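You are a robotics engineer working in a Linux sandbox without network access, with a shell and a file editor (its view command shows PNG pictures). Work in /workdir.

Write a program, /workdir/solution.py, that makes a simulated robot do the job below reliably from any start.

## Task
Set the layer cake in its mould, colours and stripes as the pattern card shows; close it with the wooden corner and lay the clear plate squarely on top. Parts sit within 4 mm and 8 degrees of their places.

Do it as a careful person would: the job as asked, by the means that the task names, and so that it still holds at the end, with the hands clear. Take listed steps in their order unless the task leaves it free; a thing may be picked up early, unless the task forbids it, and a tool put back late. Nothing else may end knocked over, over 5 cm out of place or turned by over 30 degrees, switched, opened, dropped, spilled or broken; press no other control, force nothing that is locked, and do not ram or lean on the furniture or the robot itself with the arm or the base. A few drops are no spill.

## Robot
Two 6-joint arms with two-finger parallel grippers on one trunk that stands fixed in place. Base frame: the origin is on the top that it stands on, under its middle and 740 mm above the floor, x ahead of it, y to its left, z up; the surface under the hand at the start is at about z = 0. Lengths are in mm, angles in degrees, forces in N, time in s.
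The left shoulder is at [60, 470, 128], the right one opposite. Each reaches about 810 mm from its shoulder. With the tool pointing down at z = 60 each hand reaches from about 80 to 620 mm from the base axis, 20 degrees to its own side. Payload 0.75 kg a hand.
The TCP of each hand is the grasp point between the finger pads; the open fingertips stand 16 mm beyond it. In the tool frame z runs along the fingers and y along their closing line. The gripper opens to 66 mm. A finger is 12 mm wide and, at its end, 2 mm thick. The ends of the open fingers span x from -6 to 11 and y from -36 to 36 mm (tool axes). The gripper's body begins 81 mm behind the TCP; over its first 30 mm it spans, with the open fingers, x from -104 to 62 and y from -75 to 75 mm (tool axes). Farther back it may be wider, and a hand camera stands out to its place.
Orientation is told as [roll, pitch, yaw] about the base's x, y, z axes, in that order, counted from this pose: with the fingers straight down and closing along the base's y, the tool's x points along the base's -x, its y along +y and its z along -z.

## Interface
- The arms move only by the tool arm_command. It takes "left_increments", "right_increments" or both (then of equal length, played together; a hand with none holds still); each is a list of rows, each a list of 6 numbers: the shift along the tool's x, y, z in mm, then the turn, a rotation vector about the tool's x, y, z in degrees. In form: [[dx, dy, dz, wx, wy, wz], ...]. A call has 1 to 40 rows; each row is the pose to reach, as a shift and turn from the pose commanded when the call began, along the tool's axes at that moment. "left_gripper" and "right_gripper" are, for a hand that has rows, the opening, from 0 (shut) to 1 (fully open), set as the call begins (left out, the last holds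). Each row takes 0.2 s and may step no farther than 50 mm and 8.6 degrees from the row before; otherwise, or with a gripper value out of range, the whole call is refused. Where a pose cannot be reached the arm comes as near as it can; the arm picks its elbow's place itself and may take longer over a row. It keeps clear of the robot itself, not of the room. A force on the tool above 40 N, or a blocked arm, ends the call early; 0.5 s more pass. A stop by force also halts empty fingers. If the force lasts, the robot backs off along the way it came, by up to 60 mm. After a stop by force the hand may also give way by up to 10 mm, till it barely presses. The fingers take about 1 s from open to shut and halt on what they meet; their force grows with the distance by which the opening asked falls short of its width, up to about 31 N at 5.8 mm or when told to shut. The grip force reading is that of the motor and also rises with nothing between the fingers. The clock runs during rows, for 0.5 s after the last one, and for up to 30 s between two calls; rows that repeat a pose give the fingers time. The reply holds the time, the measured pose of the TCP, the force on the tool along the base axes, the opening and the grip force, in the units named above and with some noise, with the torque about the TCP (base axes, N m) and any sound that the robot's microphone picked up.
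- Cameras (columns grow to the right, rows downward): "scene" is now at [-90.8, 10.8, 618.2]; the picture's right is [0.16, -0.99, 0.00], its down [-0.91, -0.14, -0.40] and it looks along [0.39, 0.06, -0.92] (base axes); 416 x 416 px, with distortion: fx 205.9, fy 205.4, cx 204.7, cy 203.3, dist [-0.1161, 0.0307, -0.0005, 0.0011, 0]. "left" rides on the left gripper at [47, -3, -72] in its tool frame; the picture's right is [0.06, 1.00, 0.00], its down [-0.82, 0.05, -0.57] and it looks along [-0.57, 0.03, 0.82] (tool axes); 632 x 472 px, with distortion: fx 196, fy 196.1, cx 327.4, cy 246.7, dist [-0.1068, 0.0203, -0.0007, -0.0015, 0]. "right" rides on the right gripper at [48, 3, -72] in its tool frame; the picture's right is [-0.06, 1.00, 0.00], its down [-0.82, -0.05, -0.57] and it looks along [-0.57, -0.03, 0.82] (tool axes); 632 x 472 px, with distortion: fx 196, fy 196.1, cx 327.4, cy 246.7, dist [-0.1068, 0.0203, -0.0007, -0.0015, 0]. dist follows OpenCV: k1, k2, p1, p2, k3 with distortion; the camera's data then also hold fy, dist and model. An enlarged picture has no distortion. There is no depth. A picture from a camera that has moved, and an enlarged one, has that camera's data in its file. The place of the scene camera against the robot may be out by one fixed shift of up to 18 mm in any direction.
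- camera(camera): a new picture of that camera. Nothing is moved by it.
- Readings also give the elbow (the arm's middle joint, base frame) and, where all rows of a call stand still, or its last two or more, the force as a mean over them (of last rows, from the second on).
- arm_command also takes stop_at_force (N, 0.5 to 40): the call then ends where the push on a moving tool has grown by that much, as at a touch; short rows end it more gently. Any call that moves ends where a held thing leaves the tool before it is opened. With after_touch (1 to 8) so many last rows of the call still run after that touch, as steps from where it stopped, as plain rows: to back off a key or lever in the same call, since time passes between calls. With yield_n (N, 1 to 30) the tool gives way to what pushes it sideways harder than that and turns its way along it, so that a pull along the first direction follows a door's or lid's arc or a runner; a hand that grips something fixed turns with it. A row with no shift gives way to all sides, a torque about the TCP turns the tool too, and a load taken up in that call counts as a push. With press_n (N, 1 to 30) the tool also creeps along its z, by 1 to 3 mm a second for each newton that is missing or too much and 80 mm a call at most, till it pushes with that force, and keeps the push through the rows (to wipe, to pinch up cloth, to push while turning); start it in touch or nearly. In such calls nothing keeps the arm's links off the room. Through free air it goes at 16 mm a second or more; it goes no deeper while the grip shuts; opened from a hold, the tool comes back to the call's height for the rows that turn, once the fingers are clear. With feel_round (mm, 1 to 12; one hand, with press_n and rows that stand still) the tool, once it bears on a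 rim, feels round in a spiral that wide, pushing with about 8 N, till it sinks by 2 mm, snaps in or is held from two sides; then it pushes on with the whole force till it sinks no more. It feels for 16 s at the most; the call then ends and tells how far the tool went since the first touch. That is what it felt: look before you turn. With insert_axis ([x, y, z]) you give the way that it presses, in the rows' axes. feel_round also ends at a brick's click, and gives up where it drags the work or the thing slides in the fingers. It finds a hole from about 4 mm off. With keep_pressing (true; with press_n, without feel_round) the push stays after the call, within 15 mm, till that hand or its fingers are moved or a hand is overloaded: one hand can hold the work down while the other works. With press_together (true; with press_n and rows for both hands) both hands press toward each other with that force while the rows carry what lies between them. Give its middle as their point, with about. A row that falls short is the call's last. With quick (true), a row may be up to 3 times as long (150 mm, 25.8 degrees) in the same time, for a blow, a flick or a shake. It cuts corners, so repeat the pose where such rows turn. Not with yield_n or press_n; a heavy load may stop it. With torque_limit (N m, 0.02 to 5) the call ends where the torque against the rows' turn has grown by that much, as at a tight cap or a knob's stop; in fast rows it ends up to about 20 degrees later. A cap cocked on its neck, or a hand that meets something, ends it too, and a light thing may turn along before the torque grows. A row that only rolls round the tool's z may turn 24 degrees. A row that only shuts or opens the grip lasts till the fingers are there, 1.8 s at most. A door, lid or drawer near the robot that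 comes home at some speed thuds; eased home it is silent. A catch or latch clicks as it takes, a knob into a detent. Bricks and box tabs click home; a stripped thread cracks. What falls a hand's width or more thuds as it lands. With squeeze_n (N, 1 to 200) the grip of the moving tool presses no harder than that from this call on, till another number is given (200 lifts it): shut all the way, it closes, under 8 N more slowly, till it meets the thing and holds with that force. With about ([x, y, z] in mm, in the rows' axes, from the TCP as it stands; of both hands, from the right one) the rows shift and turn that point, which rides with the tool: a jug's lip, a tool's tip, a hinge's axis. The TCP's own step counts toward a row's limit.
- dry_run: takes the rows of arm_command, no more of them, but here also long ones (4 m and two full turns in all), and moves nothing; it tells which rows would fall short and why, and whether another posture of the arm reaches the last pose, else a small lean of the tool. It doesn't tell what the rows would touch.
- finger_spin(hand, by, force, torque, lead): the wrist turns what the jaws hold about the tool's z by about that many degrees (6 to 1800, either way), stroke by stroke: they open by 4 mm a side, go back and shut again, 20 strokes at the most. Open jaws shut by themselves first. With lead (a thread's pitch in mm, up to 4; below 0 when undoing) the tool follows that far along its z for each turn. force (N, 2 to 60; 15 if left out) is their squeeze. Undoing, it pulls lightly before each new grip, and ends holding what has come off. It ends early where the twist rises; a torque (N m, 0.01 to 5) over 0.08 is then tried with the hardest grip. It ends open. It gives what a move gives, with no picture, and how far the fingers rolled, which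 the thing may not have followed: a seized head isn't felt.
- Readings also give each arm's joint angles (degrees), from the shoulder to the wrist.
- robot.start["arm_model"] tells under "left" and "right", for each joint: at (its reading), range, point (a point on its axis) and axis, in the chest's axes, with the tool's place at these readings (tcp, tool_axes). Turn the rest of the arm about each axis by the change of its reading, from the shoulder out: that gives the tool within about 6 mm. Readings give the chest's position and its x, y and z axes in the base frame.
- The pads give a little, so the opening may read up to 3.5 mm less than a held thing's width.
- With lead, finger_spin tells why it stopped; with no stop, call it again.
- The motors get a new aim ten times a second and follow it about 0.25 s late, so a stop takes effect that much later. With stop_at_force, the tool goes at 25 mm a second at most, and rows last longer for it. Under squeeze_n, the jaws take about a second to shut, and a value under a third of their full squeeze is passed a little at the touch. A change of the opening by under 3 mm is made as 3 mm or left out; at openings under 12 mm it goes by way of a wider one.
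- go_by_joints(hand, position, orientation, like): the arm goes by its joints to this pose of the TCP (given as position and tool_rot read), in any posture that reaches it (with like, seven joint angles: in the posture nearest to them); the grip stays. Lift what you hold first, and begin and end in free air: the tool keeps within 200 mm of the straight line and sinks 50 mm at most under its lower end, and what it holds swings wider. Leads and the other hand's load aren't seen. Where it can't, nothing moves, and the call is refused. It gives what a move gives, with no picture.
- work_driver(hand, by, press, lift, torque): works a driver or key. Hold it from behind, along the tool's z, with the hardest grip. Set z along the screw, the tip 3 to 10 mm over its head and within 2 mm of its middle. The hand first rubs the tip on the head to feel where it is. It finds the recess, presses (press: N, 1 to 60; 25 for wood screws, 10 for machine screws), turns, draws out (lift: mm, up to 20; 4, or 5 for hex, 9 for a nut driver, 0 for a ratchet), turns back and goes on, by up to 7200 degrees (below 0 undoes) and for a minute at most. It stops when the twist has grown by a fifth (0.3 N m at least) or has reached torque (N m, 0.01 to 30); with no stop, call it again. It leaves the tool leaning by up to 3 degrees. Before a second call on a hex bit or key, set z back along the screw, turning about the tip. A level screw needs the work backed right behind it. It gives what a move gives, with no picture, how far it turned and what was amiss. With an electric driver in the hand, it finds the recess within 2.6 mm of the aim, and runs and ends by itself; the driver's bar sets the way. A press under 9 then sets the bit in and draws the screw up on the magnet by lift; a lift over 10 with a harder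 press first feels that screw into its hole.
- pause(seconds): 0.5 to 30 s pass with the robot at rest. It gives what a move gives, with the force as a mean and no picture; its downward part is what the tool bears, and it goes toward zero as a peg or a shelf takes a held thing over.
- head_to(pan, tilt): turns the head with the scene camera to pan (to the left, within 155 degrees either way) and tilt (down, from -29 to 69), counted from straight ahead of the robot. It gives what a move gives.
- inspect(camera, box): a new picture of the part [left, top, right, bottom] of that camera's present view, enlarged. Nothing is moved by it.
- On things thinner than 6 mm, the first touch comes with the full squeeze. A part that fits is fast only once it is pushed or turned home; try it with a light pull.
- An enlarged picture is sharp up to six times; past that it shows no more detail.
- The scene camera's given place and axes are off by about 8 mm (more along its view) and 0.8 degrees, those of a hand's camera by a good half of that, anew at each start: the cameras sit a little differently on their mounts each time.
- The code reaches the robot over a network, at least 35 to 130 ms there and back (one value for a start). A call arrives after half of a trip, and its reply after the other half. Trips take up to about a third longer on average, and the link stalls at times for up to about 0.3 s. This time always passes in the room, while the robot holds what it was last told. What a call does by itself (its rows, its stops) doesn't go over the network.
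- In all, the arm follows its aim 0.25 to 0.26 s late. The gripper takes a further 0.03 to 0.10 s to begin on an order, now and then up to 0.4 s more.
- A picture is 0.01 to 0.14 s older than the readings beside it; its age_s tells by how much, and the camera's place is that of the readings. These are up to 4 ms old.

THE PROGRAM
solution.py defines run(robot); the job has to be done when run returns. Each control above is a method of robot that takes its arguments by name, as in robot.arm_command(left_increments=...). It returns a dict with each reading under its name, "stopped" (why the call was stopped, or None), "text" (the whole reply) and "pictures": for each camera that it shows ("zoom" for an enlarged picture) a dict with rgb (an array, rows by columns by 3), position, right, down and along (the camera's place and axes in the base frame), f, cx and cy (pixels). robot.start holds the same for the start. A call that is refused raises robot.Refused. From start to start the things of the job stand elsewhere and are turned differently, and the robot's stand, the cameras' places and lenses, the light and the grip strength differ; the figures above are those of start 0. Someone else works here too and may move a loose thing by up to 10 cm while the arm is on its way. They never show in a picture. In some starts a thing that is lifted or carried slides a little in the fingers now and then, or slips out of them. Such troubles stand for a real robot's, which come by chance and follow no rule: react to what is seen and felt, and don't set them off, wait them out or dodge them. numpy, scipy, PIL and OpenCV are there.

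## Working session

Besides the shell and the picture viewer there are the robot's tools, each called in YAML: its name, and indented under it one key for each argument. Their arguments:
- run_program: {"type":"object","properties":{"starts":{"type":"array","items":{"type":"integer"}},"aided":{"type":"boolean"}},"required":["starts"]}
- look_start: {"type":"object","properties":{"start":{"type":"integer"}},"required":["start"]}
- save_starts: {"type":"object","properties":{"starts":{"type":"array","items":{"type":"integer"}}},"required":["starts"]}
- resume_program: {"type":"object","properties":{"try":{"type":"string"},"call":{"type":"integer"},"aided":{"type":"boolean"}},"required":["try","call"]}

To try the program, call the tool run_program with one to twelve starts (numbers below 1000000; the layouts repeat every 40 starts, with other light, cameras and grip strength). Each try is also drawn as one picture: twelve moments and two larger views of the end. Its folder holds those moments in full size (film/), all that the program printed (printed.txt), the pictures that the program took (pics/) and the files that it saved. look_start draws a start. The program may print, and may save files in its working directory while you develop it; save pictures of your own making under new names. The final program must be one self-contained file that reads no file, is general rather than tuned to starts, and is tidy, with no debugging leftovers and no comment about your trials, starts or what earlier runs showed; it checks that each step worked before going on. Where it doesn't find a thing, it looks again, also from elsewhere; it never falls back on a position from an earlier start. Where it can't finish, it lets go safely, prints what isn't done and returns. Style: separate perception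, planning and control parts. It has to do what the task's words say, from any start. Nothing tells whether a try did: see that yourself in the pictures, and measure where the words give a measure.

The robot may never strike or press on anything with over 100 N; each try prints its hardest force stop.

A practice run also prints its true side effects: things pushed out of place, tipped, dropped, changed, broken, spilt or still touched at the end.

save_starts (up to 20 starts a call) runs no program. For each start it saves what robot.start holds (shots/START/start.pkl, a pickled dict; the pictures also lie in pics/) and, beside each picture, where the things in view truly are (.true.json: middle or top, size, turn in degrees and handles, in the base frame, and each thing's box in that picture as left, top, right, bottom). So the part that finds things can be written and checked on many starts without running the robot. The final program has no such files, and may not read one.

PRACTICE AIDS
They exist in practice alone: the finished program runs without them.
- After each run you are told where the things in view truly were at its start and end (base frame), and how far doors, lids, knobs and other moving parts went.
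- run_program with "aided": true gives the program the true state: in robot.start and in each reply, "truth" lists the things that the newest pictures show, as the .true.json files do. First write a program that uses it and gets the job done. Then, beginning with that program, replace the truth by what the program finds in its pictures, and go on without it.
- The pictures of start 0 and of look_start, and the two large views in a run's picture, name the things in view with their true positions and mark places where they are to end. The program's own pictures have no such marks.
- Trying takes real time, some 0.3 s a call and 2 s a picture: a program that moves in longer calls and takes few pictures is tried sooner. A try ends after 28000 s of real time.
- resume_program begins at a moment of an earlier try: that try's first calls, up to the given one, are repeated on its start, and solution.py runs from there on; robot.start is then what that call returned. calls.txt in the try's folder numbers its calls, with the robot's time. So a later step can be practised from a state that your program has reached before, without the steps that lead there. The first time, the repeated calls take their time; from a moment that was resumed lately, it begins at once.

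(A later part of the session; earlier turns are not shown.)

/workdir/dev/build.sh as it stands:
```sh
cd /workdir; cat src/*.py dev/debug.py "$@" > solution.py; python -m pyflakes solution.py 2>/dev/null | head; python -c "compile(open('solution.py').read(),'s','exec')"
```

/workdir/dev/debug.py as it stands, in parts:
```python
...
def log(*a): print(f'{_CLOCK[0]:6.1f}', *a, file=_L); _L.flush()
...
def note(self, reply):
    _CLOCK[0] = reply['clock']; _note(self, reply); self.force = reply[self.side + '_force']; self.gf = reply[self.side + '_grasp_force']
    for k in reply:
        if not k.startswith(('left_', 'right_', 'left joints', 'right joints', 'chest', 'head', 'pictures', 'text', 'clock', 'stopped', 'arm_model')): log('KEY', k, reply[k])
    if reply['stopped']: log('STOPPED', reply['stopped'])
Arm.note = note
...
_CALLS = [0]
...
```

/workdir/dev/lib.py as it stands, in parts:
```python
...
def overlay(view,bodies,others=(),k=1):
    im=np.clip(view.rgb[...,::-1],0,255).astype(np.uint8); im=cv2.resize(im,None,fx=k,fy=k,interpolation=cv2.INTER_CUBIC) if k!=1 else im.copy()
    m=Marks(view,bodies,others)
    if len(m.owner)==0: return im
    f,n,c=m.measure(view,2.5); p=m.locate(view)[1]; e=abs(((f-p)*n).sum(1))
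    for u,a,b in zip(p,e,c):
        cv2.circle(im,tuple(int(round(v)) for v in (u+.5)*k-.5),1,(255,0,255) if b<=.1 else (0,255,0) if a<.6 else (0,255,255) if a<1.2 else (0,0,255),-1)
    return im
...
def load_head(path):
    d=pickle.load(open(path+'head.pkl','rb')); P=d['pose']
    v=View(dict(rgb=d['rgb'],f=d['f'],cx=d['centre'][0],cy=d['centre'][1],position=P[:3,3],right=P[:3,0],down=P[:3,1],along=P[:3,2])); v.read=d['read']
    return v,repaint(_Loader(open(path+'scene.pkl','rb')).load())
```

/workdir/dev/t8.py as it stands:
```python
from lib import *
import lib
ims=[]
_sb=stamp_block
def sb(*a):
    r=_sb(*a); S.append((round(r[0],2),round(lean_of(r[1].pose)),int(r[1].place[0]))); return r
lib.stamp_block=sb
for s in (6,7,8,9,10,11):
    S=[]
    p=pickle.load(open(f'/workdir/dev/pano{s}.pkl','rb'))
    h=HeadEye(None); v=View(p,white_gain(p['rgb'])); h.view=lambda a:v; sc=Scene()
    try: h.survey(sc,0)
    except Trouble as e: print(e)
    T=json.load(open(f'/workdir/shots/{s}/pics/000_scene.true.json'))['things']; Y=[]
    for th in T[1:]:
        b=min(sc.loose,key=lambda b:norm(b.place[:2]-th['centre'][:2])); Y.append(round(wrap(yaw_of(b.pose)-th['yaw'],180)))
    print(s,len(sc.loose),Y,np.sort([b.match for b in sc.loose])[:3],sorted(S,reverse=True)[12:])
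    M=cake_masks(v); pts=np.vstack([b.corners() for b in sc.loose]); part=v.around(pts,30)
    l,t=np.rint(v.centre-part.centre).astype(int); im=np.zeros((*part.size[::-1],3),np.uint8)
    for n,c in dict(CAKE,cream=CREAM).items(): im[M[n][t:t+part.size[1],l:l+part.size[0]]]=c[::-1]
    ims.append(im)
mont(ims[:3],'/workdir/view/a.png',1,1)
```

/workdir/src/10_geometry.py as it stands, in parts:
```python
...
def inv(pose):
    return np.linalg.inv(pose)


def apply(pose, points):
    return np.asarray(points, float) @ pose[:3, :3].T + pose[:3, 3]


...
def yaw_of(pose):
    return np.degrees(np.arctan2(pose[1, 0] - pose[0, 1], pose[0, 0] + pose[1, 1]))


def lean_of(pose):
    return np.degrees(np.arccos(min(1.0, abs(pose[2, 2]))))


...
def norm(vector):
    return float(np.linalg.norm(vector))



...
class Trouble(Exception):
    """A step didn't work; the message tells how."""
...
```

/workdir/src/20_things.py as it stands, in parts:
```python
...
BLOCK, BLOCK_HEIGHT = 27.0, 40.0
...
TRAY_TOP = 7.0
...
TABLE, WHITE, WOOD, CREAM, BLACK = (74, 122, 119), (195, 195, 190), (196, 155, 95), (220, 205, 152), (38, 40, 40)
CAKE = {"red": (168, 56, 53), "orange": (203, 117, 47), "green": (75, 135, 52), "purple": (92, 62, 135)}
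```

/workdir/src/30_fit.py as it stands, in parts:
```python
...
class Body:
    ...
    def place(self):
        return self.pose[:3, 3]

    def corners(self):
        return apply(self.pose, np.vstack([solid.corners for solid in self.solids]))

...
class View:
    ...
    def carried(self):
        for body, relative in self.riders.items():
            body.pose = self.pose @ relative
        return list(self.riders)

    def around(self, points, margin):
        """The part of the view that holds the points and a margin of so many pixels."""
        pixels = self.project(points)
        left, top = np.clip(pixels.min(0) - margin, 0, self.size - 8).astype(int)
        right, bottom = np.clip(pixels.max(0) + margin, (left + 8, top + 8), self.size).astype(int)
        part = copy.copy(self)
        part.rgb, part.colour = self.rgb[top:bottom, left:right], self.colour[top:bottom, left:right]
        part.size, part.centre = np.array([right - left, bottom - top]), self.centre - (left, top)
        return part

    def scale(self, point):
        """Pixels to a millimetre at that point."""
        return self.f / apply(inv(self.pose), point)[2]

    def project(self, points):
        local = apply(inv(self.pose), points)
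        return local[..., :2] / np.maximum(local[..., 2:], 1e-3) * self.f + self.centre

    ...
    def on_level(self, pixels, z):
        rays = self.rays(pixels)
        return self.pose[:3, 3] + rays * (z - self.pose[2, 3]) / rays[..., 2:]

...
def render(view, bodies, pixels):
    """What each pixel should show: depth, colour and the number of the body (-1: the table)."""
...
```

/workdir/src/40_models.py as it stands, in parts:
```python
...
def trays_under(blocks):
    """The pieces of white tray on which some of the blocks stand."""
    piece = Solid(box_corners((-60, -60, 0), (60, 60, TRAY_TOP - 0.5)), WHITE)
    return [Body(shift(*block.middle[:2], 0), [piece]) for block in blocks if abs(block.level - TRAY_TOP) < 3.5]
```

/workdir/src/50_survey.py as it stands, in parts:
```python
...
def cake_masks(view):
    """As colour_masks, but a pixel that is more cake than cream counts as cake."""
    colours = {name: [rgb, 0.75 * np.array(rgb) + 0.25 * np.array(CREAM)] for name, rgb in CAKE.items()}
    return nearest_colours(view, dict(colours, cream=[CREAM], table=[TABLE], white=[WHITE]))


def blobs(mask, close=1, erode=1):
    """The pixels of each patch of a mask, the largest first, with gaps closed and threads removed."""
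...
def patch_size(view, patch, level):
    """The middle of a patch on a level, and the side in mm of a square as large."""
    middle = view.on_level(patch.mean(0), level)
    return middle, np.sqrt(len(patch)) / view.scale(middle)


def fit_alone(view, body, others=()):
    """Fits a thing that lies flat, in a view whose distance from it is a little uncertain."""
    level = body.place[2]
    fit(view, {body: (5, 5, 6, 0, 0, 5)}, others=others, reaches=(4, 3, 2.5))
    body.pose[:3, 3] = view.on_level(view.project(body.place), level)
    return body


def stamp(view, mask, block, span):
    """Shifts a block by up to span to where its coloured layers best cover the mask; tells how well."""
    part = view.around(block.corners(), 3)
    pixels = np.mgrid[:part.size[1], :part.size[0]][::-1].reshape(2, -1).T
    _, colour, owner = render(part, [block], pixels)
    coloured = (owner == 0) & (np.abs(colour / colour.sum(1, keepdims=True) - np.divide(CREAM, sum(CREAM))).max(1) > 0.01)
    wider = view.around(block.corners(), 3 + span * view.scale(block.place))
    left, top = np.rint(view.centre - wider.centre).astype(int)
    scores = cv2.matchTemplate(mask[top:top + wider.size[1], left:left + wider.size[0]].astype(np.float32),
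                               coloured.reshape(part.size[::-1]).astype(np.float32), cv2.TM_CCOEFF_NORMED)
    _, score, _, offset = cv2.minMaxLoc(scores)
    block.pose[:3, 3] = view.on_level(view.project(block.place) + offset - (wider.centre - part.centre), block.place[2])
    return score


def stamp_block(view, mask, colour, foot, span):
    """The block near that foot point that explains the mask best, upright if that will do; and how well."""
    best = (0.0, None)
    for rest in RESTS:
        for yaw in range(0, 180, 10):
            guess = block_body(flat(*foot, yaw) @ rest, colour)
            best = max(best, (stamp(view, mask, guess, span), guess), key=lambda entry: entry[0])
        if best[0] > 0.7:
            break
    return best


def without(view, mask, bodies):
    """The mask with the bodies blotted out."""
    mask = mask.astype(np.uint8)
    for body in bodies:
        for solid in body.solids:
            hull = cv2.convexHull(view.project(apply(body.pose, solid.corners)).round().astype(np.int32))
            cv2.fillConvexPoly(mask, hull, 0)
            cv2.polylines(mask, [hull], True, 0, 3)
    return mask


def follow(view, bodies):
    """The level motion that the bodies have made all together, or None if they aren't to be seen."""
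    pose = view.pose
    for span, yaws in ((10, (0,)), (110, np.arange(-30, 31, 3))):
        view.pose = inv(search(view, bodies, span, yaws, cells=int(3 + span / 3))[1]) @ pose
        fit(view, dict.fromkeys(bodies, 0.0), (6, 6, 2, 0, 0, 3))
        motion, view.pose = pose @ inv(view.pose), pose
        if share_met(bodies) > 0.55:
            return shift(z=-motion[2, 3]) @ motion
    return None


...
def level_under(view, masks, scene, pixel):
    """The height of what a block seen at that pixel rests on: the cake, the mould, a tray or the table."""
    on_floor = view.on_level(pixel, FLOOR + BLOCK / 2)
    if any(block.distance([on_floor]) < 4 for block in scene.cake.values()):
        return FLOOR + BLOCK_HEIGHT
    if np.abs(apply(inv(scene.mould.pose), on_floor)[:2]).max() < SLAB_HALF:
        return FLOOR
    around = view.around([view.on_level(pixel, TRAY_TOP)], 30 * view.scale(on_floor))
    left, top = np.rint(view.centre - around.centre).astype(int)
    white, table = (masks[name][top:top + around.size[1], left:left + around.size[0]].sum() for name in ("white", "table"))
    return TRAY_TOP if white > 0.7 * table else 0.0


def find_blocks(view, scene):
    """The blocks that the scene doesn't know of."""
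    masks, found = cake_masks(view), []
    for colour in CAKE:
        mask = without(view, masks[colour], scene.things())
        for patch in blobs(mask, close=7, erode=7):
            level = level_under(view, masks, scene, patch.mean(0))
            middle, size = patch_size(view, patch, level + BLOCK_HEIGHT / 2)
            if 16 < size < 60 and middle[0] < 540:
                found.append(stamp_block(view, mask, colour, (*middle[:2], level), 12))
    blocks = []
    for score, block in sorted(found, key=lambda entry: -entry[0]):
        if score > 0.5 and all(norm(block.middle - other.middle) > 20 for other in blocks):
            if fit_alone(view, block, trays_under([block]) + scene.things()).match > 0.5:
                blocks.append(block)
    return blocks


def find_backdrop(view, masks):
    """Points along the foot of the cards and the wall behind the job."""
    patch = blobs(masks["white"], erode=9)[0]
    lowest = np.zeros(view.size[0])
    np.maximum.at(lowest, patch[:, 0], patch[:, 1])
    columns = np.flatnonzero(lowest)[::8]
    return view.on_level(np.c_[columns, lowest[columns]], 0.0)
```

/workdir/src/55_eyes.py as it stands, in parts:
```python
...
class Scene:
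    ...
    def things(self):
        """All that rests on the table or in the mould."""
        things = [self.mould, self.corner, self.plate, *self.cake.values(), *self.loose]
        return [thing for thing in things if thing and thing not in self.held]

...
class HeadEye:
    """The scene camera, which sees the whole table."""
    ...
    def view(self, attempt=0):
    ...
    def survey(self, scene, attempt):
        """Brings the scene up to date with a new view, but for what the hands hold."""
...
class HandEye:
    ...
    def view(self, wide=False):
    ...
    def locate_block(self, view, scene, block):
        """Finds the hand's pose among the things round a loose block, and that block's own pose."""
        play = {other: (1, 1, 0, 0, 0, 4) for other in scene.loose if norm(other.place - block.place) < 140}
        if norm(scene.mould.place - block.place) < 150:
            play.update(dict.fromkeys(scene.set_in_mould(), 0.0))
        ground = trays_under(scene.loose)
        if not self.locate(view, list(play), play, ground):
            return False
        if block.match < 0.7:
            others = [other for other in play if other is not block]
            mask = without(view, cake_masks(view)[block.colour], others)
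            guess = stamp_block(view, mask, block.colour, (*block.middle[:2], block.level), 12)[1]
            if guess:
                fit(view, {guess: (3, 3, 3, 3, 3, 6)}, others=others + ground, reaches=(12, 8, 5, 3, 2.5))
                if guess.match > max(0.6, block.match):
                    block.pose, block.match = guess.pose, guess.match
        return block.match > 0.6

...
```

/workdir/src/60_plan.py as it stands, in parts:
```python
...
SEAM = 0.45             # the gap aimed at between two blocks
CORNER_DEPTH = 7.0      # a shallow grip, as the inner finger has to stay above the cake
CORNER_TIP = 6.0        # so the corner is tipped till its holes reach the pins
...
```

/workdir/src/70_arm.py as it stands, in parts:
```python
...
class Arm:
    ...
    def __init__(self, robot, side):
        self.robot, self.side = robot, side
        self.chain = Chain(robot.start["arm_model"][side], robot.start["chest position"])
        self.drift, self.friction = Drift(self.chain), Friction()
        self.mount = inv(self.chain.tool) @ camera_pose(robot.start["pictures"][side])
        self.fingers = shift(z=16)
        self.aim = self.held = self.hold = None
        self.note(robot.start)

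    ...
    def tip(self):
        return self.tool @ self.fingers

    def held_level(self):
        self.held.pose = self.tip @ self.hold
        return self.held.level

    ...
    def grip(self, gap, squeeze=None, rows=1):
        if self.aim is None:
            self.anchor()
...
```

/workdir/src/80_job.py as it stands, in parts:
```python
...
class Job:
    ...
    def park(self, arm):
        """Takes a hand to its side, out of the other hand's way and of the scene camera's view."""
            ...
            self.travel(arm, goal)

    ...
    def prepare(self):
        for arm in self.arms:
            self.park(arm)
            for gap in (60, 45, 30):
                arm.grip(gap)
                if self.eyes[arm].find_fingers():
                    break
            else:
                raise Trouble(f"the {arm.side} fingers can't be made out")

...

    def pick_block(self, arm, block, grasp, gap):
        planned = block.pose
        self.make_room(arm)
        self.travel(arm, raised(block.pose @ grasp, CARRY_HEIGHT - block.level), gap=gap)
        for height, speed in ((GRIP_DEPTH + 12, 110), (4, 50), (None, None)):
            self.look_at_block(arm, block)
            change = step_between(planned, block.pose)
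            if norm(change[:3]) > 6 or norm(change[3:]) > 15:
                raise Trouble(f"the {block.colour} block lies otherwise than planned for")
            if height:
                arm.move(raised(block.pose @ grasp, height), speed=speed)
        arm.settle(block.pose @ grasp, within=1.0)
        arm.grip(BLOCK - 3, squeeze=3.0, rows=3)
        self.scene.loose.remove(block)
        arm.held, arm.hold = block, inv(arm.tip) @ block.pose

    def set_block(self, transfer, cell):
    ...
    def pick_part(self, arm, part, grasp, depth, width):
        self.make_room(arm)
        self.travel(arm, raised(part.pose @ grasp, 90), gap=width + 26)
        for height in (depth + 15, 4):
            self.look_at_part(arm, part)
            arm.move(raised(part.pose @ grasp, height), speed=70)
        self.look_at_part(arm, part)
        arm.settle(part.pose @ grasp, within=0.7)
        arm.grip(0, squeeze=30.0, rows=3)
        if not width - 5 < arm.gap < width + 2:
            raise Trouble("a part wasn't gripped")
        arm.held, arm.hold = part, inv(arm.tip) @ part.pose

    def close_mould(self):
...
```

View /workdir/view/a.png

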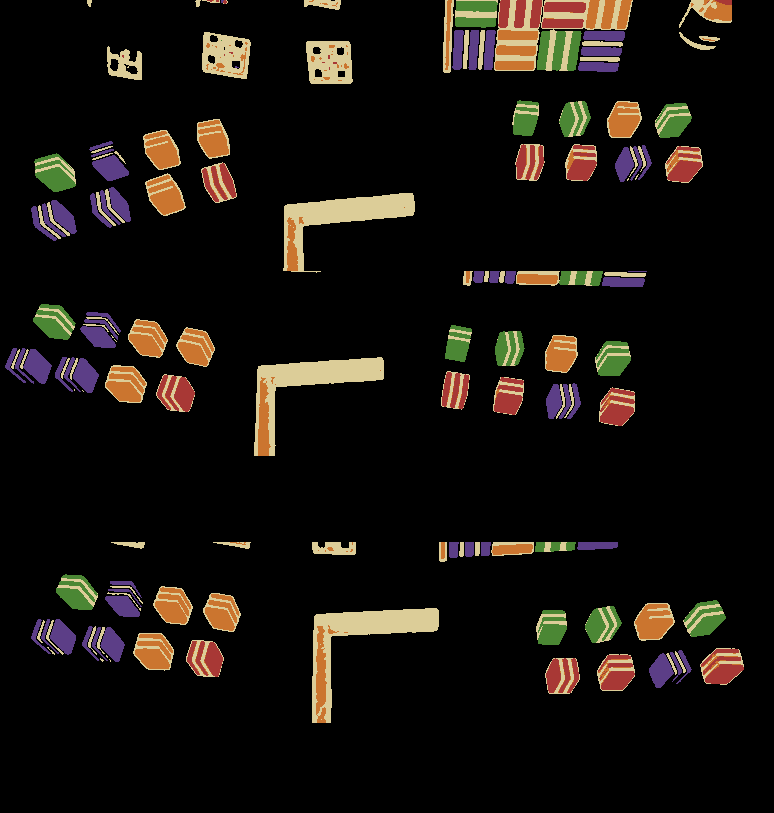

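```bash
cd /workdir && python - <<'EOF'
def between(f,a,b,new):
    s=open(f).read(); i=s.index(a); j=s.index(b,i) if b else len(s); open(f,'w').write(s[:i]+new+s[j:])
between('src/50_survey.py','def find_blocks','def find_backdrop','''def find_blocks(view, scene):
    """The blocks that the scene doesn't know of. A patch that shows several gives them up one by one."""
    masks, blocks = cake_masks(view), []
    for colour in CAKE:
        mask = without(view, masks[colour], scene.things())
        patches = blobs(mask, close=7, erode=7)
        while patches:
            patch = patches.pop()
            level = level_under(view, masks, scene, patch.mean(0))
            middle, size = patch_size(view, patch, level + BLOCK_HEIGHT / 2)
            if not 16 < size < 90 or middle[0] > 480:
                continue
            score, block = stamp_block(view, mask, colour, (*middle[:2], level), max(12, 1.5 * size - 45))
            if score > 0.62 and fit_alone(view, block, trays_under([block]) + scene.things()).match > 0.5:
                blocks.append(block)
                mask = without(view, mask, [block])
                rest = np.zeros_like(mask)
                rest[patch[:, 1], patch[:, 0]] = 1
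                patches += blobs(without(view, rest, [block]), erode=7)
    return blocks


''')
EOF
cd dev; python t8.py | cut -c1-250; cd ..; sh dev/build.sh
```

```text
6 16 [1, -3, 2, 1, 1, -2, 1, -1, -2, -1, 0, -4, 2, 1, 0] [0.82 0.82 0.88] [(0.8, 0, 349), (0.78, 0, 287), (0.78, 0, 286), (0.77, 0, 282), (0.51, 90, 429), (0.51, 0, 469), (0.49, 90, 429), (0.46, 0, 473), (0.46, 0, 472), (0.45, 0, 468), (0.35, 90, 306
7 16 [0, -1, 0, 0, -1, -1, -1, -1, 1, 0, 0, -1, 1, 0, -2] [0.9  0.94 0.94] [(0.84, 0, 241), (0.83, 0, 230), (0.82, 0, 270), (0.81, 0, 200), (0.52, 90, 373), (0.49, 0, 418), (0.48, 90, 368), (0.48, 0, 410), (0.23, 0, 207), (0.2, 0, 223), (0.17, 90, 20
8 16 [0, 0, 0, -1, -2, -1, -1, -1, 0, 1, -1, -2, 0, -1, -4] [0.86 0.89 0.95] [(0.82, 0, 222), (0.8, 0, 294), (0.79, 0, 261), (0.78, 0, 326), (0.49, 90, 404), (0.49, 0, 441), (0.47, 90, 395), (0.46, 0, 438), (0.46, 0, 434), (0.45, 90, 416), (0.42, 90,
9 16 [0, 0, 1, 0, 0, 0, 0, 0, 0, 0, 1, 1, 1, 0, -1] [0.77 0.95 0.95] [(0.86, 0, 234), (0.84, 0, 271), (0.83, 0, 325), (0.83, 0, 258), (0.27, 90, 319), (0.21, 0, 234), (0.19, 0, 234)]
10 16 [0, 1, 0, 0, 2, -1, 1, 0, 1, 1, 0, -2, 1, 0, 2] [0.86 0.89 0.95] [(0.84, 0, 291), (0.83, 0, 340), (0.83, 0, 314), (0.83, 0, 282), (0.51, 0, 473), (0.48, 0, 449), (0.47, 90, 417), (0.46, 0, 454), (0.46, 0, 449), (0.45, 90, 436), (0.21, 90, 254),
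11 16 [-1, 0, -1, 0, 1, -2, -1, -1, -2, -2, 0, -1, -1, -1, 0] [0.9  0.9  0.93] [(0.83, 0, 262), (0.83, 0, 231), (0.83, 0, 219), (0.83, 0, 197), (0.53, 90, 421), (0.48, 90, 393), (0.48, 0, 450), (0.46, 0, 473), (0.3, 0, 228), (0.29, 0, 198), (0.22, 0,
```

run_program:
  starts: [8,10]

```text
start 8: the program ran to its end; ended at 149 s after 109 calls; force stops 0; side effects: lapis block2 is still touched; picture: runs/016_start8/film.png
truly, at the start (base frame, mm): cake mould middle [223.0, 44.0, 26.0], turned -86.0 degrees; striped cake block middle [260.0, 373.0, 27.0], turned -3.0 degrees; striped cake block middle [302.0, -352.0, 27.0], turned -80.0 degrees; striped cake block middle [306.0, 239.0, 27.0], turned -101.0 degrees; striped cake block middle [269.0, 435.0, 27.0], turned 1.0 degrees; striped cake block middle [316.0, 301.0, 27.0], turned -95.0 degrees; striped cake block middle [227.0, -232.0, 27.0], turned -89.0 degrees; striped cake block middle [241.0, 249.0, 27.0], turned -5.0 degrees; striped cake block middle [293.0, -227.0, 27.0], turned 13.0 degrees; striped cake block middle [288.0, -164.0, 27.0], turned -92.0 degrees; striped cake block middle [236.0, -357.0, 27.0], turned -92.0 degrees; striped cake block middle [222.0, -169.0, 27.0], turned 1.0 degrees; striped cake block middle [297.0, -289.0, 27.0], turned -86.0 degrees; striped cake block middle [325.0, 363.0, 27.0], turned -91.0 degrees; striped cake block middle [250.0, 311.0, 27.0], turned -90.0 degrees; striped cake block middle [334.0, 426.0, 27.0], turned -94.0 degrees
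truly, at the end (base frame, mm): cake mould middle [223.0, 44.0, 26.0], turned -86.0 degrees; striped cake block middle [260.0, 373.0, 27.0], turned -3.0 degrees; striped cake block middle [302.0, -352.0, 27.0], turned -80.0 degrees; striped cake block middle [232.0, 486.0, 184.0], turned -179.0 degrees; striped cake block middle [262.0, 89.0, 46.0], turned 94.0 degrees; striped cake block middle [316.0, 301.0, 27.0], turned -95.0 degrees; striped cake block middle [227.0, -231.0, 27.0], turned -89.0 degrees; striped cake block middle [241.0, 249.0, 27.0], turned -5.0 degrees; striped cake block middle [293.0, -227.0, 27.0], turned 13.0 degrees; striped cake block middle [263.0, 62.0, 46.0], turned 4.0 degrees; striped cake block middle [236.0, -357.0, 27.0], turned -92.0 degrees; striped cake block middle [222.0, -169.0, 27.0], turned 1.0 degrees; striped cake block middle [297.0, -289.0, 27.0], turned -86.0 degrees; striped cake block middle [325.0, 363.0, 27.0], turned -91.0 degrees; striped cake block middle [250.0, 311.0, 27.0], turned -90.0 degrees; striped cake block middle [334.0, 426.0, 27.0], turned -94.0 degrees
Looking again, as the left arm was stopped: stopped in row 3 (left hand): the held thing left the tool; the commanded pose is now the measured one.
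Not done: the orange block can't be found.

start 10: the program ran to its end; ended at 196 s after 148 calls; force stops 0; side effects: none; picture: runs/016_start10/film.png
truly, at the start (base frame, mm): cake mould middle [194.0, 68.0, 26.0], turned -93.0 degrees; striped cake block middle [276.0, 365.0, 27.0], turned -2.0 degrees; striped cake block middle [303.0, -289.0, 27.0], turned -81.0 degrees; striped cake block middle [323.0, 231.0, 27.0], turned -100.0 degrees; striped cake block middle [285.0, 427.0, 27.0], turned 1.0 degrees; striped cake block middle [332.0, 293.0, 27.0], turned -95.0 degrees; striped cake block middle [228.0, -169.0, 27.0], turned -89.0 degrees; striped cake block middle [257.0, 240.0, 27.0], turned -5.0 degrees; striped cake block middle [294.0, -164.0, 27.0], turned 13.0 degrees; striped cake block middle [289.0, -101.0, 27.0], turned -92.0 degrees; striped cake block middle [237.0, -294.0, 27.0], turned -92.0 degrees; striped cake block middle [223.0, -106.0, 27.0], turned 1.0 degrees; striped cake block middle [298.0, -227.0, 27.0], turned -86.0 degrees; striped cake block middle [341.0, 355.0, 27.0], turned -91.0 degrees; striped cake block middle [267.0, 303.0, 27.0], turned -90.0 degrees; striped cake block middle [350.0, 418.0, 27.0], turned -94.0 degrees
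truly, at the end (base frame, mm): cake mould middle [194.0, 68.0, 26.0], turned -93.0 degrees; striped cake block middle [276.0, 365.0, 27.0], turned -2.0 degrees; striped cake block middle [303.0, -289.0, 27.0], turned -81.0 degrees; striped cake block middle [235.0, 53.0, 46.0], turned -93.0 degrees; striped cake block middle [237.0, 109.0, 46.0], turned 87.0 degrees; striped cake block middle [332.0, 293.0, 27.0], turned -95.0 degrees; striped cake block middle [228.0, -169.0, 27.0], turned -89.0 degrees; striped cake block middle [257.0, 240.0, 27.0], turned -5.0 degrees; striped cake block middle [294.0, -164.0, 27.0], turned 13.0 degrees; striped cake block middle [237.0, 81.0, 46.0], turned -3.0 degrees; striped cake block middle [237.0, -294.0, 27.0], turned -92.0 degrees; striped cake block middle [223.0, -106.0, 27.0], turned 1.0 degrees; striped cake block middle [298.0, -227.0, 27.0], turned -86.0 degrees; striped cake block middle [313.0, 373.0, 27.0], turned -64.0 degrees; striped cake block middle [267.0, 303.0, 27.0], turned -90.0 degrees; striped cake block middle [350.0, 418.0, 27.0], turned -94.0 degrees
Looking again, as the left arm was stopped: stopped in row 1 (left hand): the held thing left the tool; the commanded pose is now the measured one.
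Not done: the purple block can't be found.
```

```bash
cd /workdir && tail -22 runs/016_start8/log.txt | cut -c1-220; tail -20 runs/016_start10/log.txt | cut -c1-220; grep -c . runs/016_start10/calls.txt; ls runs/016_start8/looks | tail; ls runs/016_start10/looks | tail -12
```

```text
 100.8  look 20 r ok=1 m=0.93/158 tip [258.7  45.6  56.5] corr [ 0.08 -0.28  0.15  0.22  0.04  0.05] t=0.2
 100.8    hold ok=1 m=0.85/129 change [-0.18 -0.05 -0.09  0.08 -0.37 -0.08] gap 24.2 2.4
 100.8   release at [41.97 15.43 28.09] lean 0.6 yaw 0.1
 102.2   grip 31.5 -> 31.3 0.1
 104.6  look 21 r ok=1 m=0.96/304 tip [257.5  44.4 103.5] corr [ 0.06  0.46 -0.08 -0.07  0.01 -0.04] t=0.1
 104.6   SET [41.77 15.62 25.97] lean 0.4 yaw 0.1 m=1.00/95
 105.8 STATE ('lay_block', (0, 2)) 77
 105.8 PLAN (0, 2) left orange [304. 222.   7.] pickyaw 79 (90, 0.0, 0) 45.0 0.7 t=0.5
 121.8  look 22 l ok=1 m=0.98/399 tip [304.3 223.3 115.8] corr [ 0.01  1.19  0.75 -0.23 -0.08  0.04] t=0.2
 123.3  look 23 l ok=1 m=0.96/465 tip [303.1 220.3  58.8] corr [-0.45 -0.56 -0.2   0.05 -0.05 -0.03] t=0.2
 124.5  look 24 l ok=1 m=0.95/436 tip [304.1 221.4  40.5] corr [ 0.25 -0.14  0.01  0.12  0.03  0.  ] t=0.2
 128.6 STOPPED stopped in row 3 (left hand): the held thing left the tool; the commanded pose is now the measured one
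 128.6 TROUBLE the left arm was stopped: stopped in row 3 (left hand): the held thing left the tool; the commanded pose is now the measured one
 139.4 TROUBLE the orange block can't be found
 139.4 SURVEY 25 0 mould (array([217.6,  28.2,   0. ]), np.float64(3.3)) loose 13 min match 0.86 t=3.1 []
 144.0 TROUBLE the orange block can't be found
 144.0 SURVEY 26 1 mould (array([216. ,  27.7,   0. ]), np.float64(3.3)) loose 13 min match 0.84 t=3.1 []
 148.9 TROUBLE the orange block can't be found
 148.9 SURVEY 27 2 mould (array([218.9,  29.1,   0. ]), np.float64(3.4)) loose 13 min match 0.79 t=2.6 []
 148.9    cake (  0.0, -0.0,  0.2) ( -0.6,  0.7,  0.1)
 148.9 left fingers [ 4.9   2.44 14.13] learnt [ 0.11  0.03  0.04 -0.07  0.18  0.14  0.11 -0.01 -0.14 -0.04 -0.06  0.03]
 148.9 right fingers [ 2.34  3.7  23.76] learnt [-0.01  0.11  0.07 -0.05  0.18 -0.02 -0.02  0.02 -0.18 -0.05 -0.02  0.05]
 158.3  look 30 l ok=1 m=0.97/360 tip [239.3  50.4 108.6] corr [-0.28 -0.17  0.06 -0.17 -0.17 -0.05] t=0.2
 158.3   SET [ 42.27 -12.56  26.14] lean 0.3 yaw -0.1 m=0.99/105
 159.7 STATE ('lay_block', (0, 3)) 113
 159.7 PLAN (0, 3) left purple [341. 352.   7.] pickyaw -1 (90, 0.0, 0) 45.0 0.3 t=0.3
 168.7  look 31 l ok=1 m=0.96/449 tip [341.6 353.  115.4] corr [ 0.4   0.13  0.26  0.   -0.17 -0.09] t=0.1
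 170.2  look 32 l ok=1 m=0.97/542 tip [341.1 352.8  59.1] corr [-0.56 -0.11 -0.55 -0.05  0.01 -0.03] t=0.2
 171.6  look 33 l ok=1 m=0.95/496 tip [341.1 353.6  41.3] corr [ 0.1   0.    0.23 -0.06 -0.05  0.02] t=0.2
 177.9   grip 24.0 -> 24.2 1.8
 179.2 STOPPED stopped in row 1 (left hand): the held thing left the tool; the commanded pose is now the measured one
 179.2 TROUBLE the left arm was stopped: stopped in row 1 (left hand): the held thing left the tool; the commanded pose is now the measured one
 185.0    hold ok=0 m=0.05/112 change [0. 0. 0. 0. 0. 0.] gap 24.0 0.1
 185.0 TROUBLE the purple block can't be found
 185.0 SURVEY 35 0 mould (array([195.2,  65.4,   0. ]), np.float64(-2.6)) loose 12 min match 0.79 t=3.0 []
 190.3 TROUBLE the purple block can't be found
 190.3 SURVEY 36 1 mould (array([192.4,  66. ,   0. ]), np.float64(-2.6)) loose 12 min match 0.8 t=2.6 []
 195.0 TROUBLE the purple block can't be found
 195.0 SURVEY 37 2 mould (array([198.2,  65.6,   0. ]), np.float64(-2.6)) loose 12 min match 0.46 t=2.4 [('red', array([ 234., -171.,   27.]), 0, 1.0)]
 195.0    cake ( -1.6,  0.2, -0.0) ( -0.1, -0.3,  0.0) ( -0.1, -0.1, -0.1)
 195.0 left fingers [ 0.8   2.5  21.64] learnt [-0.01  0.08 -0.04  0.07  0.18  0.09 -0.06 -0.09 -0.13 -0.07 -0.05 -0.06]
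 195.0 right fingers [ 1.95 -0.89 16.92] learnt [ 0.05 -0.04 -0.24  0.11  0.2   0.09 -0.05  0.1  -0.31 -0.12  0.11 -0.07]
148
024.pkl
025head.jpg
025head.pkl
025scene.pkl
026head.jpg
026head.pkl
026scene.pkl
027head.jpg
027head.pkl
027scene.pkl
033.pkl
034h.jpg
034w.pkl
035head.jpg
035head.pkl
035scene.pkl
036head.jpg
036head.pkl
036scene.pkl
037head.jpg
037head.pkl
037scene.pkl
```

```bash
cd /workdir && tail -32 runs/016_start10/calls.txt | head -16 | tr '\n' ';'; ls runs/016_start10/film; ls runs/016_start10/pics | tail -50 | head -14; python - <<'EOF'
import cv2
a=cv2.imread('runs/016_start10/looks/035head.jpg')[280:560,60:560]
cv2.imwrite('view/a.png',cv2.resize(a,None,fx=2,fy=2,interpolation=cv2.INTER_CUBIC))
EOF
```

```text
117 170.3 s inspect;118 171.6 s arm_command;119 171.7 s inspect;120 173.0 s arm_command;121 174.0 s arm_command;122 175.1 s arm_command;123 177.9 s arm_command;124 179.2 s arm_command;125 180.1 s go_by_joints;126 181.9 s arm_command;127 185.0 s arm_command;128 185.1 s inspect;129 185.5 s inspect;130 185.6 s inspect;131 185.7 s inspect;132 185.9 s inspect;00_0s.png
01_13s.png
02_41s.png
03_53s.png
04_63s.png
05_82s.png
06_100s.png
07_112s.png
08_128s.png
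09_144s.png
10_178s.png
11_196s.png
127_zoom.json
127_zoom.png
129_zoom.json
129_zoom.png
133_zoom.json
133_zoom.png
137_zoom.json
137_zoom.png
139_zoom.json
139_zoom.png
141_zoom.json
141_zoom.png
151_zoom.json
151_zoom.png
```

View /workdir/view/a.png

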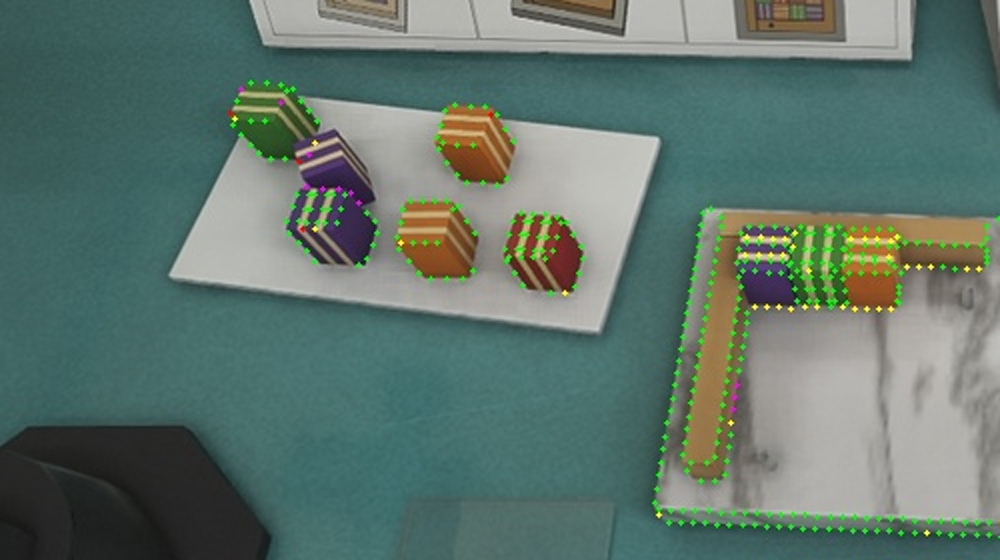

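```bash
cd /workdir && cat > solution.py <<'EOF'
def run(robot):
    s = robot.start
    print(s['text'][:600])
    r = robot.inspect(camera="left", box=[167, 78, 487, 318])
    r = robot.pause(seconds=1)
    print(r['left_finger_gap'], r['left_grasp_force'], r['left_position'])
EOF
```

```text
(no output)
```

resume_program:
  try: "016_start10"
  call: 124

```text
start 10: the program ran to its end; ended at 181 s after 2 calls; force stops 0; side effects: lapis block12 is still touched; picture: runs/017_start10/film.png
truly, at the start (base frame, mm): cake mould middle [194.0, 68.0, 26.0], turned -93.0 degrees; striped cake block middle [276.0, 365.0, 27.0], turned -2.0 degrees; striped cake block middle [303.0, -289.0, 27.0], turned -81.0 degrees; striped cake block middle [323.0, 231.0, 27.0], turned -100.0 degrees; striped cake block middle [285.0, 427.0, 27.0], turned 1.0 degrees; striped cake block middle [332.0, 293.0, 27.0], turned -95.0 degrees; striped cake block middle [228.0, -169.0, 27.0], turned -89.0 degrees; striped cake block middle [257.0, 240.0, 27.0], turned -5.0 degrees; striped cake block middle [294.0, -164.0, 27.0], turned 13.0 degrees; striped cake block middle [289.0, -101.0, 27.0], turned -92.0 degrees; striped cake block middle [237.0, -294.0, 27.0], turned -92.0 degrees; striped cake block middle [223.0, -106.0, 27.0], turned 1.0 degrees; striped cake block middle [298.0, -227.0, 27.0], turned -86.0 degrees; striped cake block middle [341.0, 355.0, 27.0], turned -91.0 degrees; striped cake block middle [267.0, 303.0, 27.0], turned -90.0 degrees; striped cake block middle [350.0, 418.0, 27.0], turned -94.0 degrees
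truly, at the end (base frame, mm): cake mould middle [194.0, 68.0, 26.0], turned -93.0 degrees; striped cake block middle [276.0, 365.0, 27.0], turned -2.0 degrees; striped cake block middle [303.0, -289.0, 27.0], turned -81.0 degrees; striped cake block middle [235.0, 53.0, 46.0], turned -93.0 degrees; striped cake block middle [237.0, 109.0, 46.0], turned 87.0 degrees; striped cake block middle [332.0, 293.0, 27.0], turned -95.0 degrees; striped cake block middle [228.0, -169.0, 27.0], turned -89.0 degrees; striped cake block middle [257.0, 240.0, 27.0], turned -5.0 degrees; striped cake block middle [294.0, -164.0, 27.0], turned 13.0 degrees; striped cake block middle [237.0, 81.0, 46.0], turned -3.0 degrees; striped cake block middle [237.0, -294.0, 27.0], turned -92.0 degrees; striped cake block middle [223.0, -106.0, 27.0], turned 1.0 degrees; striped cake block middle [298.0, -227.0, 27.0], turned -86.0 degrees; striped cake block middle [341.0, 357.0, 27.0], turned -91.0 degrees; striped cake block middle [267.0, 303.0, 27.0], turned -90.0 degrees; striped cake block middle [350.0, 418.0, 27.0], turned -94.0 degrees
clock: 179.2
left_position: [342.7, 358.8, 53.7]
left_tool_rot: [0.8, 1.0, 4.8]
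left_force: [2.7, -1.1, 1.6]
left_wrist_torque: [0.18, 0.23, -0.03]
left_finger_gap: 24.2
left_grasp_force: 0.4
left_joint angles: [21.7, 0.8, 0.0, 124.6, -0.3, 55.9, 26.6]
left_elbow: [118.9, 447.0, 427.0]
right_position: [227.8, -476.0, 204.3]
right_tool_rot: [-3.1, -0.5, -1.4]
right_force: [0.5, -0.1, 0.8]
right_wrist_torque: [-0.05, -0.02, -0.02]
right_finger_gap: 66.0
right_grasp_force: 0.0
right_joint angles: [1.7, -37.1, 0.0, 127.0, -3.1, 89.9, 3.1]
right_elbow: [-72.9, -474.1, 403.1]
left joints allow a tur
24.5 0.9 [342.7, 358.8, 53.7]
```

```bash
cd /workdir && grep -h "grip 24" runs/016_start*/log.txt | tr '\n' ';'; grep -h "grip 0" runs/014_start*/log.txt | awk '{printf "%s/%s ", $5,$6}'; cat > solution.py <<'EOF'
def run(robot):
    z = [[0] * 6]
    for n in (2, 3, 4, 5, 6, 8, 12):
        r = robot.arm_command(left_increments=z * 3, left_gripper=0, squeeze_n=n)
        p = robot.pause(seconds=0.5)
        print(n, r['left_finger_gap'], r['left_grasp_force'], p['left_finger_gap'], p['left_grasp_force'], r['stopped'])
    robot.arm_command(left_increments=z * 3, left_gripper=0.7)
    robot.arm_command(left_increments=[[0, 0, -20, 0, 0, 0], [0, 0, -40, 0, 0, 0]])
    robot.inspect(camera="left", box=[167, 78, 487, 318])
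EOF
```

```text
  30.5   grip 24.0 -> 24.2 2.7;  91.9   grip 24.0 -> 24.2 2.7; 142.4   grip 24.0 -> 24.8 2.1; 177.9   grip 24.0 -> 24.2 1.8;  30.4   grip 24.0 -> 24.2 2.8;  80.2   grip 24.0 -> 24.2 3.5;24.2/3.0 24.2/2.0 22.9/12.6 24.8/2.2 22.3/1.5 24.2/2.9 24.8/1.8 24.2/2.6 24.8/2.0 22.9/3.6 24.8/2.5 24.2/3.2 24.2/2.4 24.2/2.7 25.1/2.0 24.2/2.8 22.9/3.9 24.1/3.6 
```

resume_program:
  try: "016_start10"
  call: 124

```text
start 10: the program ran to its end; ended at 199 s after 17 calls; force stops 0; side effects: none; picture: runs/018_start10/film.png
truly, at the start (base frame, mm): cake mould middle [194.0, 68.0, 26.0], turned -93.0 degrees; striped cake block middle [276.0, 365.0, 27.0], turned -2.0 degrees; striped cake block middle [303.0, -289.0, 27.0], turned -81.0 degrees; striped cake block middle [323.0, 231.0, 27.0], turned -100.0 degrees; striped cake block middle [285.0, 427.0, 27.0], turned 1.0 degrees; striped cake block middle [332.0, 293.0, 27.0], turned -95.0 degrees; striped cake block middle [228.0, -169.0, 27.0], turned -89.0 degrees; striped cake block middle [257.0, 240.0, 27.0], turned -5.0 degrees; striped cake block middle [294.0, -164.0, 27.0], turned 13.0 degrees; striped cake block middle [289.0, -101.0, 27.0], turned -92.0 degrees; striped cake block middle [237.0, -294.0, 27.0], turned -92.0 degrees; striped cake block middle [223.0, -106.0, 27.0], turned 1.0 degrees; striped cake block middle [298.0, -227.0, 27.0], turned -86.0 degrees; striped cake block middle [341.0, 355.0, 27.0], turned -91.0 degrees; striped cake block middle [267.0, 303.0, 27.0], turned -90.0 degrees; striped cake block middle [350.0, 418.0, 27.0], turned -94.0 degrees
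truly, at the end (base frame, mm): cake mould middle [194.0, 68.0, 26.0], turned -93.0 degrees; striped cake block middle [276.0, 365.0, 27.0], turned -2.0 degrees; striped cake block middle [303.0, -289.0, 27.0], turned -81.0 degrees; striped cake block middle [235.0, 53.0, 46.0], turned -93.0 degrees; striped cake block middle [237.0, 109.0, 46.0], turned 87.0 degrees; striped cake block middle [332.0, 293.0, 27.0], turned -95.0 degrees; striped cake block middle [228.0, -169.0, 27.0], turned -89.0 degrees; striped cake block middle [257.0, 240.0, 27.0], turned -5.0 degrees; striped cake block middle [294.0, -164.0, 27.0], turned 13.0 degrees; striped cake block middle [237.0, 81.0, 46.0], turned -3.0 degrees; striped cake block middle [237.0, -294.0, 27.0], turned -92.0 degrees; striped cake block middle [223.0, -106.0, 27.0], turned 1.0 degrees; striped cake block middle [298.0, -227.0, 27.0], turned -86.0 degrees; striped cake block middle [341.0, 357.0, 27.0], turned -91.0 degrees; striped cake block middle [267.0, 303.0, 27.0], turned -90.0 degrees; striped cake block middle [350.0, 418.0, 27.0], turned -94.0 degrees
2 23.0 1.2 23.0 1.5 None
3 23.0 1.5 23.0 1.2 None
4 23.0 1.1 23.0 1.0 None
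5 22.0 2.4 22.0 2.9 None
6 21.2 4.6 21.2 4.3 None
8 20.5 5.9 20.5 5.5 None
12 19.5 9.5 19.5 9.4 None
```

```bash
cd /workdir && cat > dev/ed.py <<'EOF'
def sub(f,a,b):
    s=open(f).read(); assert a in s,(f,a); open(f,'w').write(s.replace(a,b))
def between(f,a,b,new):
    s=open(f).read(); i=s.index(a); j=s.index(b,i) if b else len(s); open(f,'w').write(s[:i]+new+s[j:])
EOF
python - <<'EOF'
exec(open('dev/ed.py').read())
between('src/50_survey.py','def stamp(','def stamp_block','''def stamp(view, votes, block, span):
    """Shifts a block by up to span to where its coloured layers best agree with the votes; tells how well.

    A pixel's vote is 1 for the block's colour, -1 against it and 0 where something else is known to be.
    """
    part = view.around(block.corners(), 4)
    pixels = np.mgrid[:part.size[1], :part.size[0]][::-1].reshape(2, -1).T
    _, colour, owner = (layer.reshape(*part.size[::-1], -1) for layer in render(part, [block], pixels))
    covered = owner[..., 0] == 0
    coloured = covered & (np.abs(colour / colour.sum(2, keepdims=True) - np.divide(CREAM, sum(CREAM))).max(2) > 0.01)
    plain = cv2.dilate(covered.astype(np.uint8), np.ones((7, 7))).astype(bool) & ~coloured
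    weights = (coloured / max(coloured.sum(), 1) - plain / max(plain.sum(), 1)).astype(np.float32)
    wider = view.around(block.corners(), 4 + span * view.scale(block.place))
    votes = votes[wider.window]
    scores = cv2.matchTemplate(votes, weights, cv2.TM_CCORR)
    scores /= np.maximum(cv2.matchTemplate(np.abs(votes), np.abs(weights), cv2.TM_CCORR), 1.3)
    _, score, _, offset = cv2.minMaxLoc(scores)
    block.pose[:3, 3] = view.on_level(view.project(block.place) + offset - (wider.centre - part.centre), block.place[2])
    return score


''')
sub('src/50_survey.py','''def stamp_block(view, mask, colour, foot, span):
    """The block near that foot point that explains the mask best,''','''def stamp_block(view, votes, colour, foot, span):
    """The block near that foot point that explains the votes best,''')
sub('src/50_survey.py','stamp(view, mask, guess, span)','stamp(view, votes, guess, span)')
between('src/50_survey.py','def without(','def follow','''def votes_from(view, mask, bodies):
    """1 on the mask and -1 beside it, but 0 on the bodies."""
    votes = np.where(mask, 1, -1).astype(np.float32)
    for body in bodies:
        for solid in body.solids:
            hull = cv2.convexHull(view.project(apply(body.pose, solid.corners)).round().astype(np.int32))
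            cv2.fillConvexPoly(votes, hull, 0)
            cv2.polylines(votes, [hull], True, 0, 2)
    return votes


''')
between('src/50_survey.py','''    around = view.around([view.on_level(pixel, TRAY_TOP)]''','''    return TRAY_TOP if''','''    around = view.around([view.on_level(pixel, TRAY_TOP)], 30 * view.scale(on_floor))
    white, table = (masks[name][around.window].sum() for name in ("white", "table"))
''')
between('src/50_survey.py','        mask = without(view, masks[colour]','        while patches','''        votes = votes_from(view, masks[colour], scene.things() + blocks)
        patches = blobs(votes > 0, close=7, erode=7)
''')
between('src/50_survey.py','            score, block = stamp_block(view, mask','    return blocks','''            score, block = stamp_block(view, votes, colour, (*middle[:2], level), max(16, 1.5 * size - 45))
            others = scene.things() + blocks
            if score > 0.62 and fit_alone(view, block, trays_under([block]) + others).match > 0.45:
                blocks.append(block)
                votes = votes_from(view, masks[colour], others + [block])
                rest = np.zeros(votes.shape, bool)
                rest[patch[:, 1], patch[:, 0]] = True
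                patches += blobs(votes_from(view, rest, [block]) > 0, erode=7)
''')
sub('src/30_fit.py','''        part.rgb, part.colour = self.rgb[top:bottom, left:right], self.colour[top:bottom, left:right]
''','''        part.window = np.s_[top:bottom, left:right]
        part.rgb, part.colour = self.rgb[part.window], self.colour[part.window]
''')
sub('src/55_eyes.py','''            mask = without(view, cake_masks(view)[block.colour], others)
            guess = stamp_block(view, mask,''','''            votes = votes_from(view, cake_masks(view)[block.colour], others + view.carried())
            guess = stamp_block(view, votes,''')
sub('src/80_job.py','''        arm.grip(BLOCK - 3, squeeze=3.0, rows=3)
        self.scene.loose.remove(block)
        arm.held, arm.hold = block, inv(arm.tip) @ block.pose
''','''        self.scene.loose.remove(block)
        self.take(arm, block, BLOCK)
''')
sub('src/80_job.py','''        arm.grip(0, squeeze=30.0, rows=3)
        if not width - 5 < arm.gap < width + 2:
            raise Trouble("a part wasn't gripped")
        arm.held, arm.hold = part, inv(arm.tip) @ part.pose
''','''        self.take(arm, part, width)
''')
sub('src/80_job.py','''    def pick_block(''','''    def take(self, arm, thing, width):
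        arm.held, arm.hold, arm.source = thing, inv(arm.tip) @ thing.pose, thing.pose
        arm.grip(0, squeeze=CAKE_SQUEEZE if thing.colour else 30.0, rows=3)
        if not width - 7 < arm.gap < width + 2:
            raise Trouble("the fingers shut on nothing, or on something else")

    def secure(self, arm):
        """After a mishap: lets go of a thing that has hardly been lifted, or else grips it anew."""
        if arm.held:
            level = arm.held_level()
            if norm(arm.held.place - arm.source[:3, 3]) < 12:
                arm.held = None
                arm.grip(arm.gap + 12, rows=2)
            else:
                arm.grip(0, rows=2)
                if arm.gap < 8:
                    arm.held = None

    def pick_block(''')
sub('src/80_job.py','''        for arm in self.arms:
            self.park(arm)
            arm.drift.forget''','''        for arm in self.arms:
            self.secure(arm)
            self.park(arm)
            arm.drift.forget''')
sub('src/60_plan.py','CORNER_DEPTH =','CAKE_SQUEEZE = 3.5      # N, half of what dents cake\nCORNER_DEPTH =')
sub('src/70_arm.py','self.aim = self.held = self.hold = None','self.aim = self.held = self.hold = self.source = None')
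sub('dev/debug.py',"log('STOPPED', reply['stopped'])","log('STOPPED', reply['stopped'], 'call', _CALLS[0], 'gap', self.gap, self.gf, 'tip', self.tip[:3, 3])")
EOF
cd dev; python t8.py | cut -c1-250; cat > t9.py <<'EOF'
from lib import *
import lib,time
_sb=stamp_block
def sb(*a):
    r=_sb(*a); print('  stamp',a[2],round(r[0],2),r[1] and (round(lean_of(r[1].pose)),r[1].middle.round(),round(yaw_of(r[1].pose)))); return r
lib.stamp_block=sb
for p in sys.argv[1:]:
    v,sc=load_head('/workdir/runs/'+p); h=HeadEye(None); h.view=lambda a:v; t=time.time()
    try: h.survey(sc,0)
    except Trouble as e: print(e)
    print(p,len(sc.loose),time.time()-t,sc.loose[-1].match if sc.loose else '')
    cv2.imwrite('/workdir/view/a.png',overlay(v,sc.things(),trays_under(sc.loose)))
EOF
python t9.py 016_start10/looks/035 016_start10/looks/037; cd ..; sh dev/build.sh
```

```text
6 16 [1, -3, 0, 1, 1, -2, 1, -1, -2, -1, 0, -4, 2, 0, 0] [0.82 0.82 0.88] [(0.75, 0, 349), (0.75, 0, 287), (0.75, 0, 286), (0.73, 0, 282), (0.45, 90, 454), (0.43, 0, 469), (0.4, 90, 429), (0.39, 0, 460), (0.38, 0, 473), (0.37, 0, 475)]
7 16 [0, -1, 0, 0, -1, -1, -1, -1, 1, 0, 0, -1, 1, 0, -2] [0.9  0.94 0.94] [(0.8, 0, 241), (0.8, 0, 230), (0.8, 0, 200), (0.79, 0, 270), (0.45, 90, 375), (0.42, 90, 393), (0.42, 0, 412), (0.4, 0, 405)]
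8 16 [0, 0, 0, -1, -2, -1, 1, -1, 0, 1, -1, -2, 0, -1, -4] [0.85 0.89 0.95] [(0.78, 0, 227), (0.76, 0, 294), (0.76, 0, 261), (0.75, 0, 326), (0.42, 90, 396), (0.41, 0, 442), (0.4, 90, 404), (0.39, 0, 438), (0.38, 0, 436), (0.38, 0, 422), (0.37, 90, 4
9 16 [0, 0, 1, 0, 0, 0, 0, 0, 0, 0, 1, 1, 1, 0, -1] [0.66 0.95 0.95] [(0.82, 0, 271), (0.81, 0, 325), (0.8, 0, 327), (0.79, 0, 258)]
10 16 [0, 1, 0, 0, 2, -1, 1, 0, 1, 1, 0, -2, 1, 0, 2] [0.86 0.89 0.95] [(0.82, 0, 244), (0.81, 0, 282), (0.79, 0, 340), (0.78, 0, 314), (0.43, 90, 416), (0.42, 0, 457), (0.39, 90, 467), (0.39, 0, 449), (0.38, 0, 449), (0.37, 0, 456)]
11 16 [-1, 0, 0, 0, 1, 0, 0, -1, -2, -2, 0, -1, -1, -1, 0] [0.9  0.9  0.93] [(0.81, 0, 262), (0.81, 0, 219), (0.8, 0, 231), (0.8, 0, 197), (0.46, 90, 421), (0.42, 90, 393), (0.42, 0, 452), (0.38, 90, 479)]
  stamp orange 0.41 (90, array([ 423., -118.,   21.]), 90)
  stamp green 0.41 (0, array([ 459., -201.,   27.]), 10)
  stamp purple 0.4 (0, array([441., -62.,  27.]), 20)
  stamp purple 0.39 (0, array([439., -84.,  27.]), 10)
  stamp purple 0.39 (0, array([442., -62.,  27.]), 20)
  stamp purple 0.66 (0, array([313., 370.,  27.]), 120)
  stamp purple 0.39 (90, array([ 449., -243.,   20.]), 100)
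016_start10/looks/035 13 2.6901421546936035 0.7199751138687134
  stamp red 0.85 (0, array([ 234., -171.,   27.]), 90)
  stamp orange 0.43 (90, array([ 428., -120.,   21.]), 90)
  stamp green 0.4 (90, array([ 463., -184.,   20.]), 0)
  stamp purple 0.67 (0, array([316., 371.,  27.]), 120)
  stamp purple 0.39 (0, array([442., -63.,  27.]), 20)
  stamp purple 0.39 (90, array([ 446., -233.,   21.]), 90)
  stamp purple 0.38 (0, array([446., -85.,  27.]), 20)
  stamp purple 0.37 (90, array([ 451., -244.,   20.]), 100)
  stamp purple 0.39 (0, array([441., -63.,  27.]), 20)
016_start10/looks/037 13 3.082458019256592 0.8744244575500488
```

```bash
cd /workdir && sed -i 's/score > 0.62 and fit_alone/score > 0.55 and fit_alone/' src/50_survey.py && sh dev/build.sh
```

```text
(no output)
```

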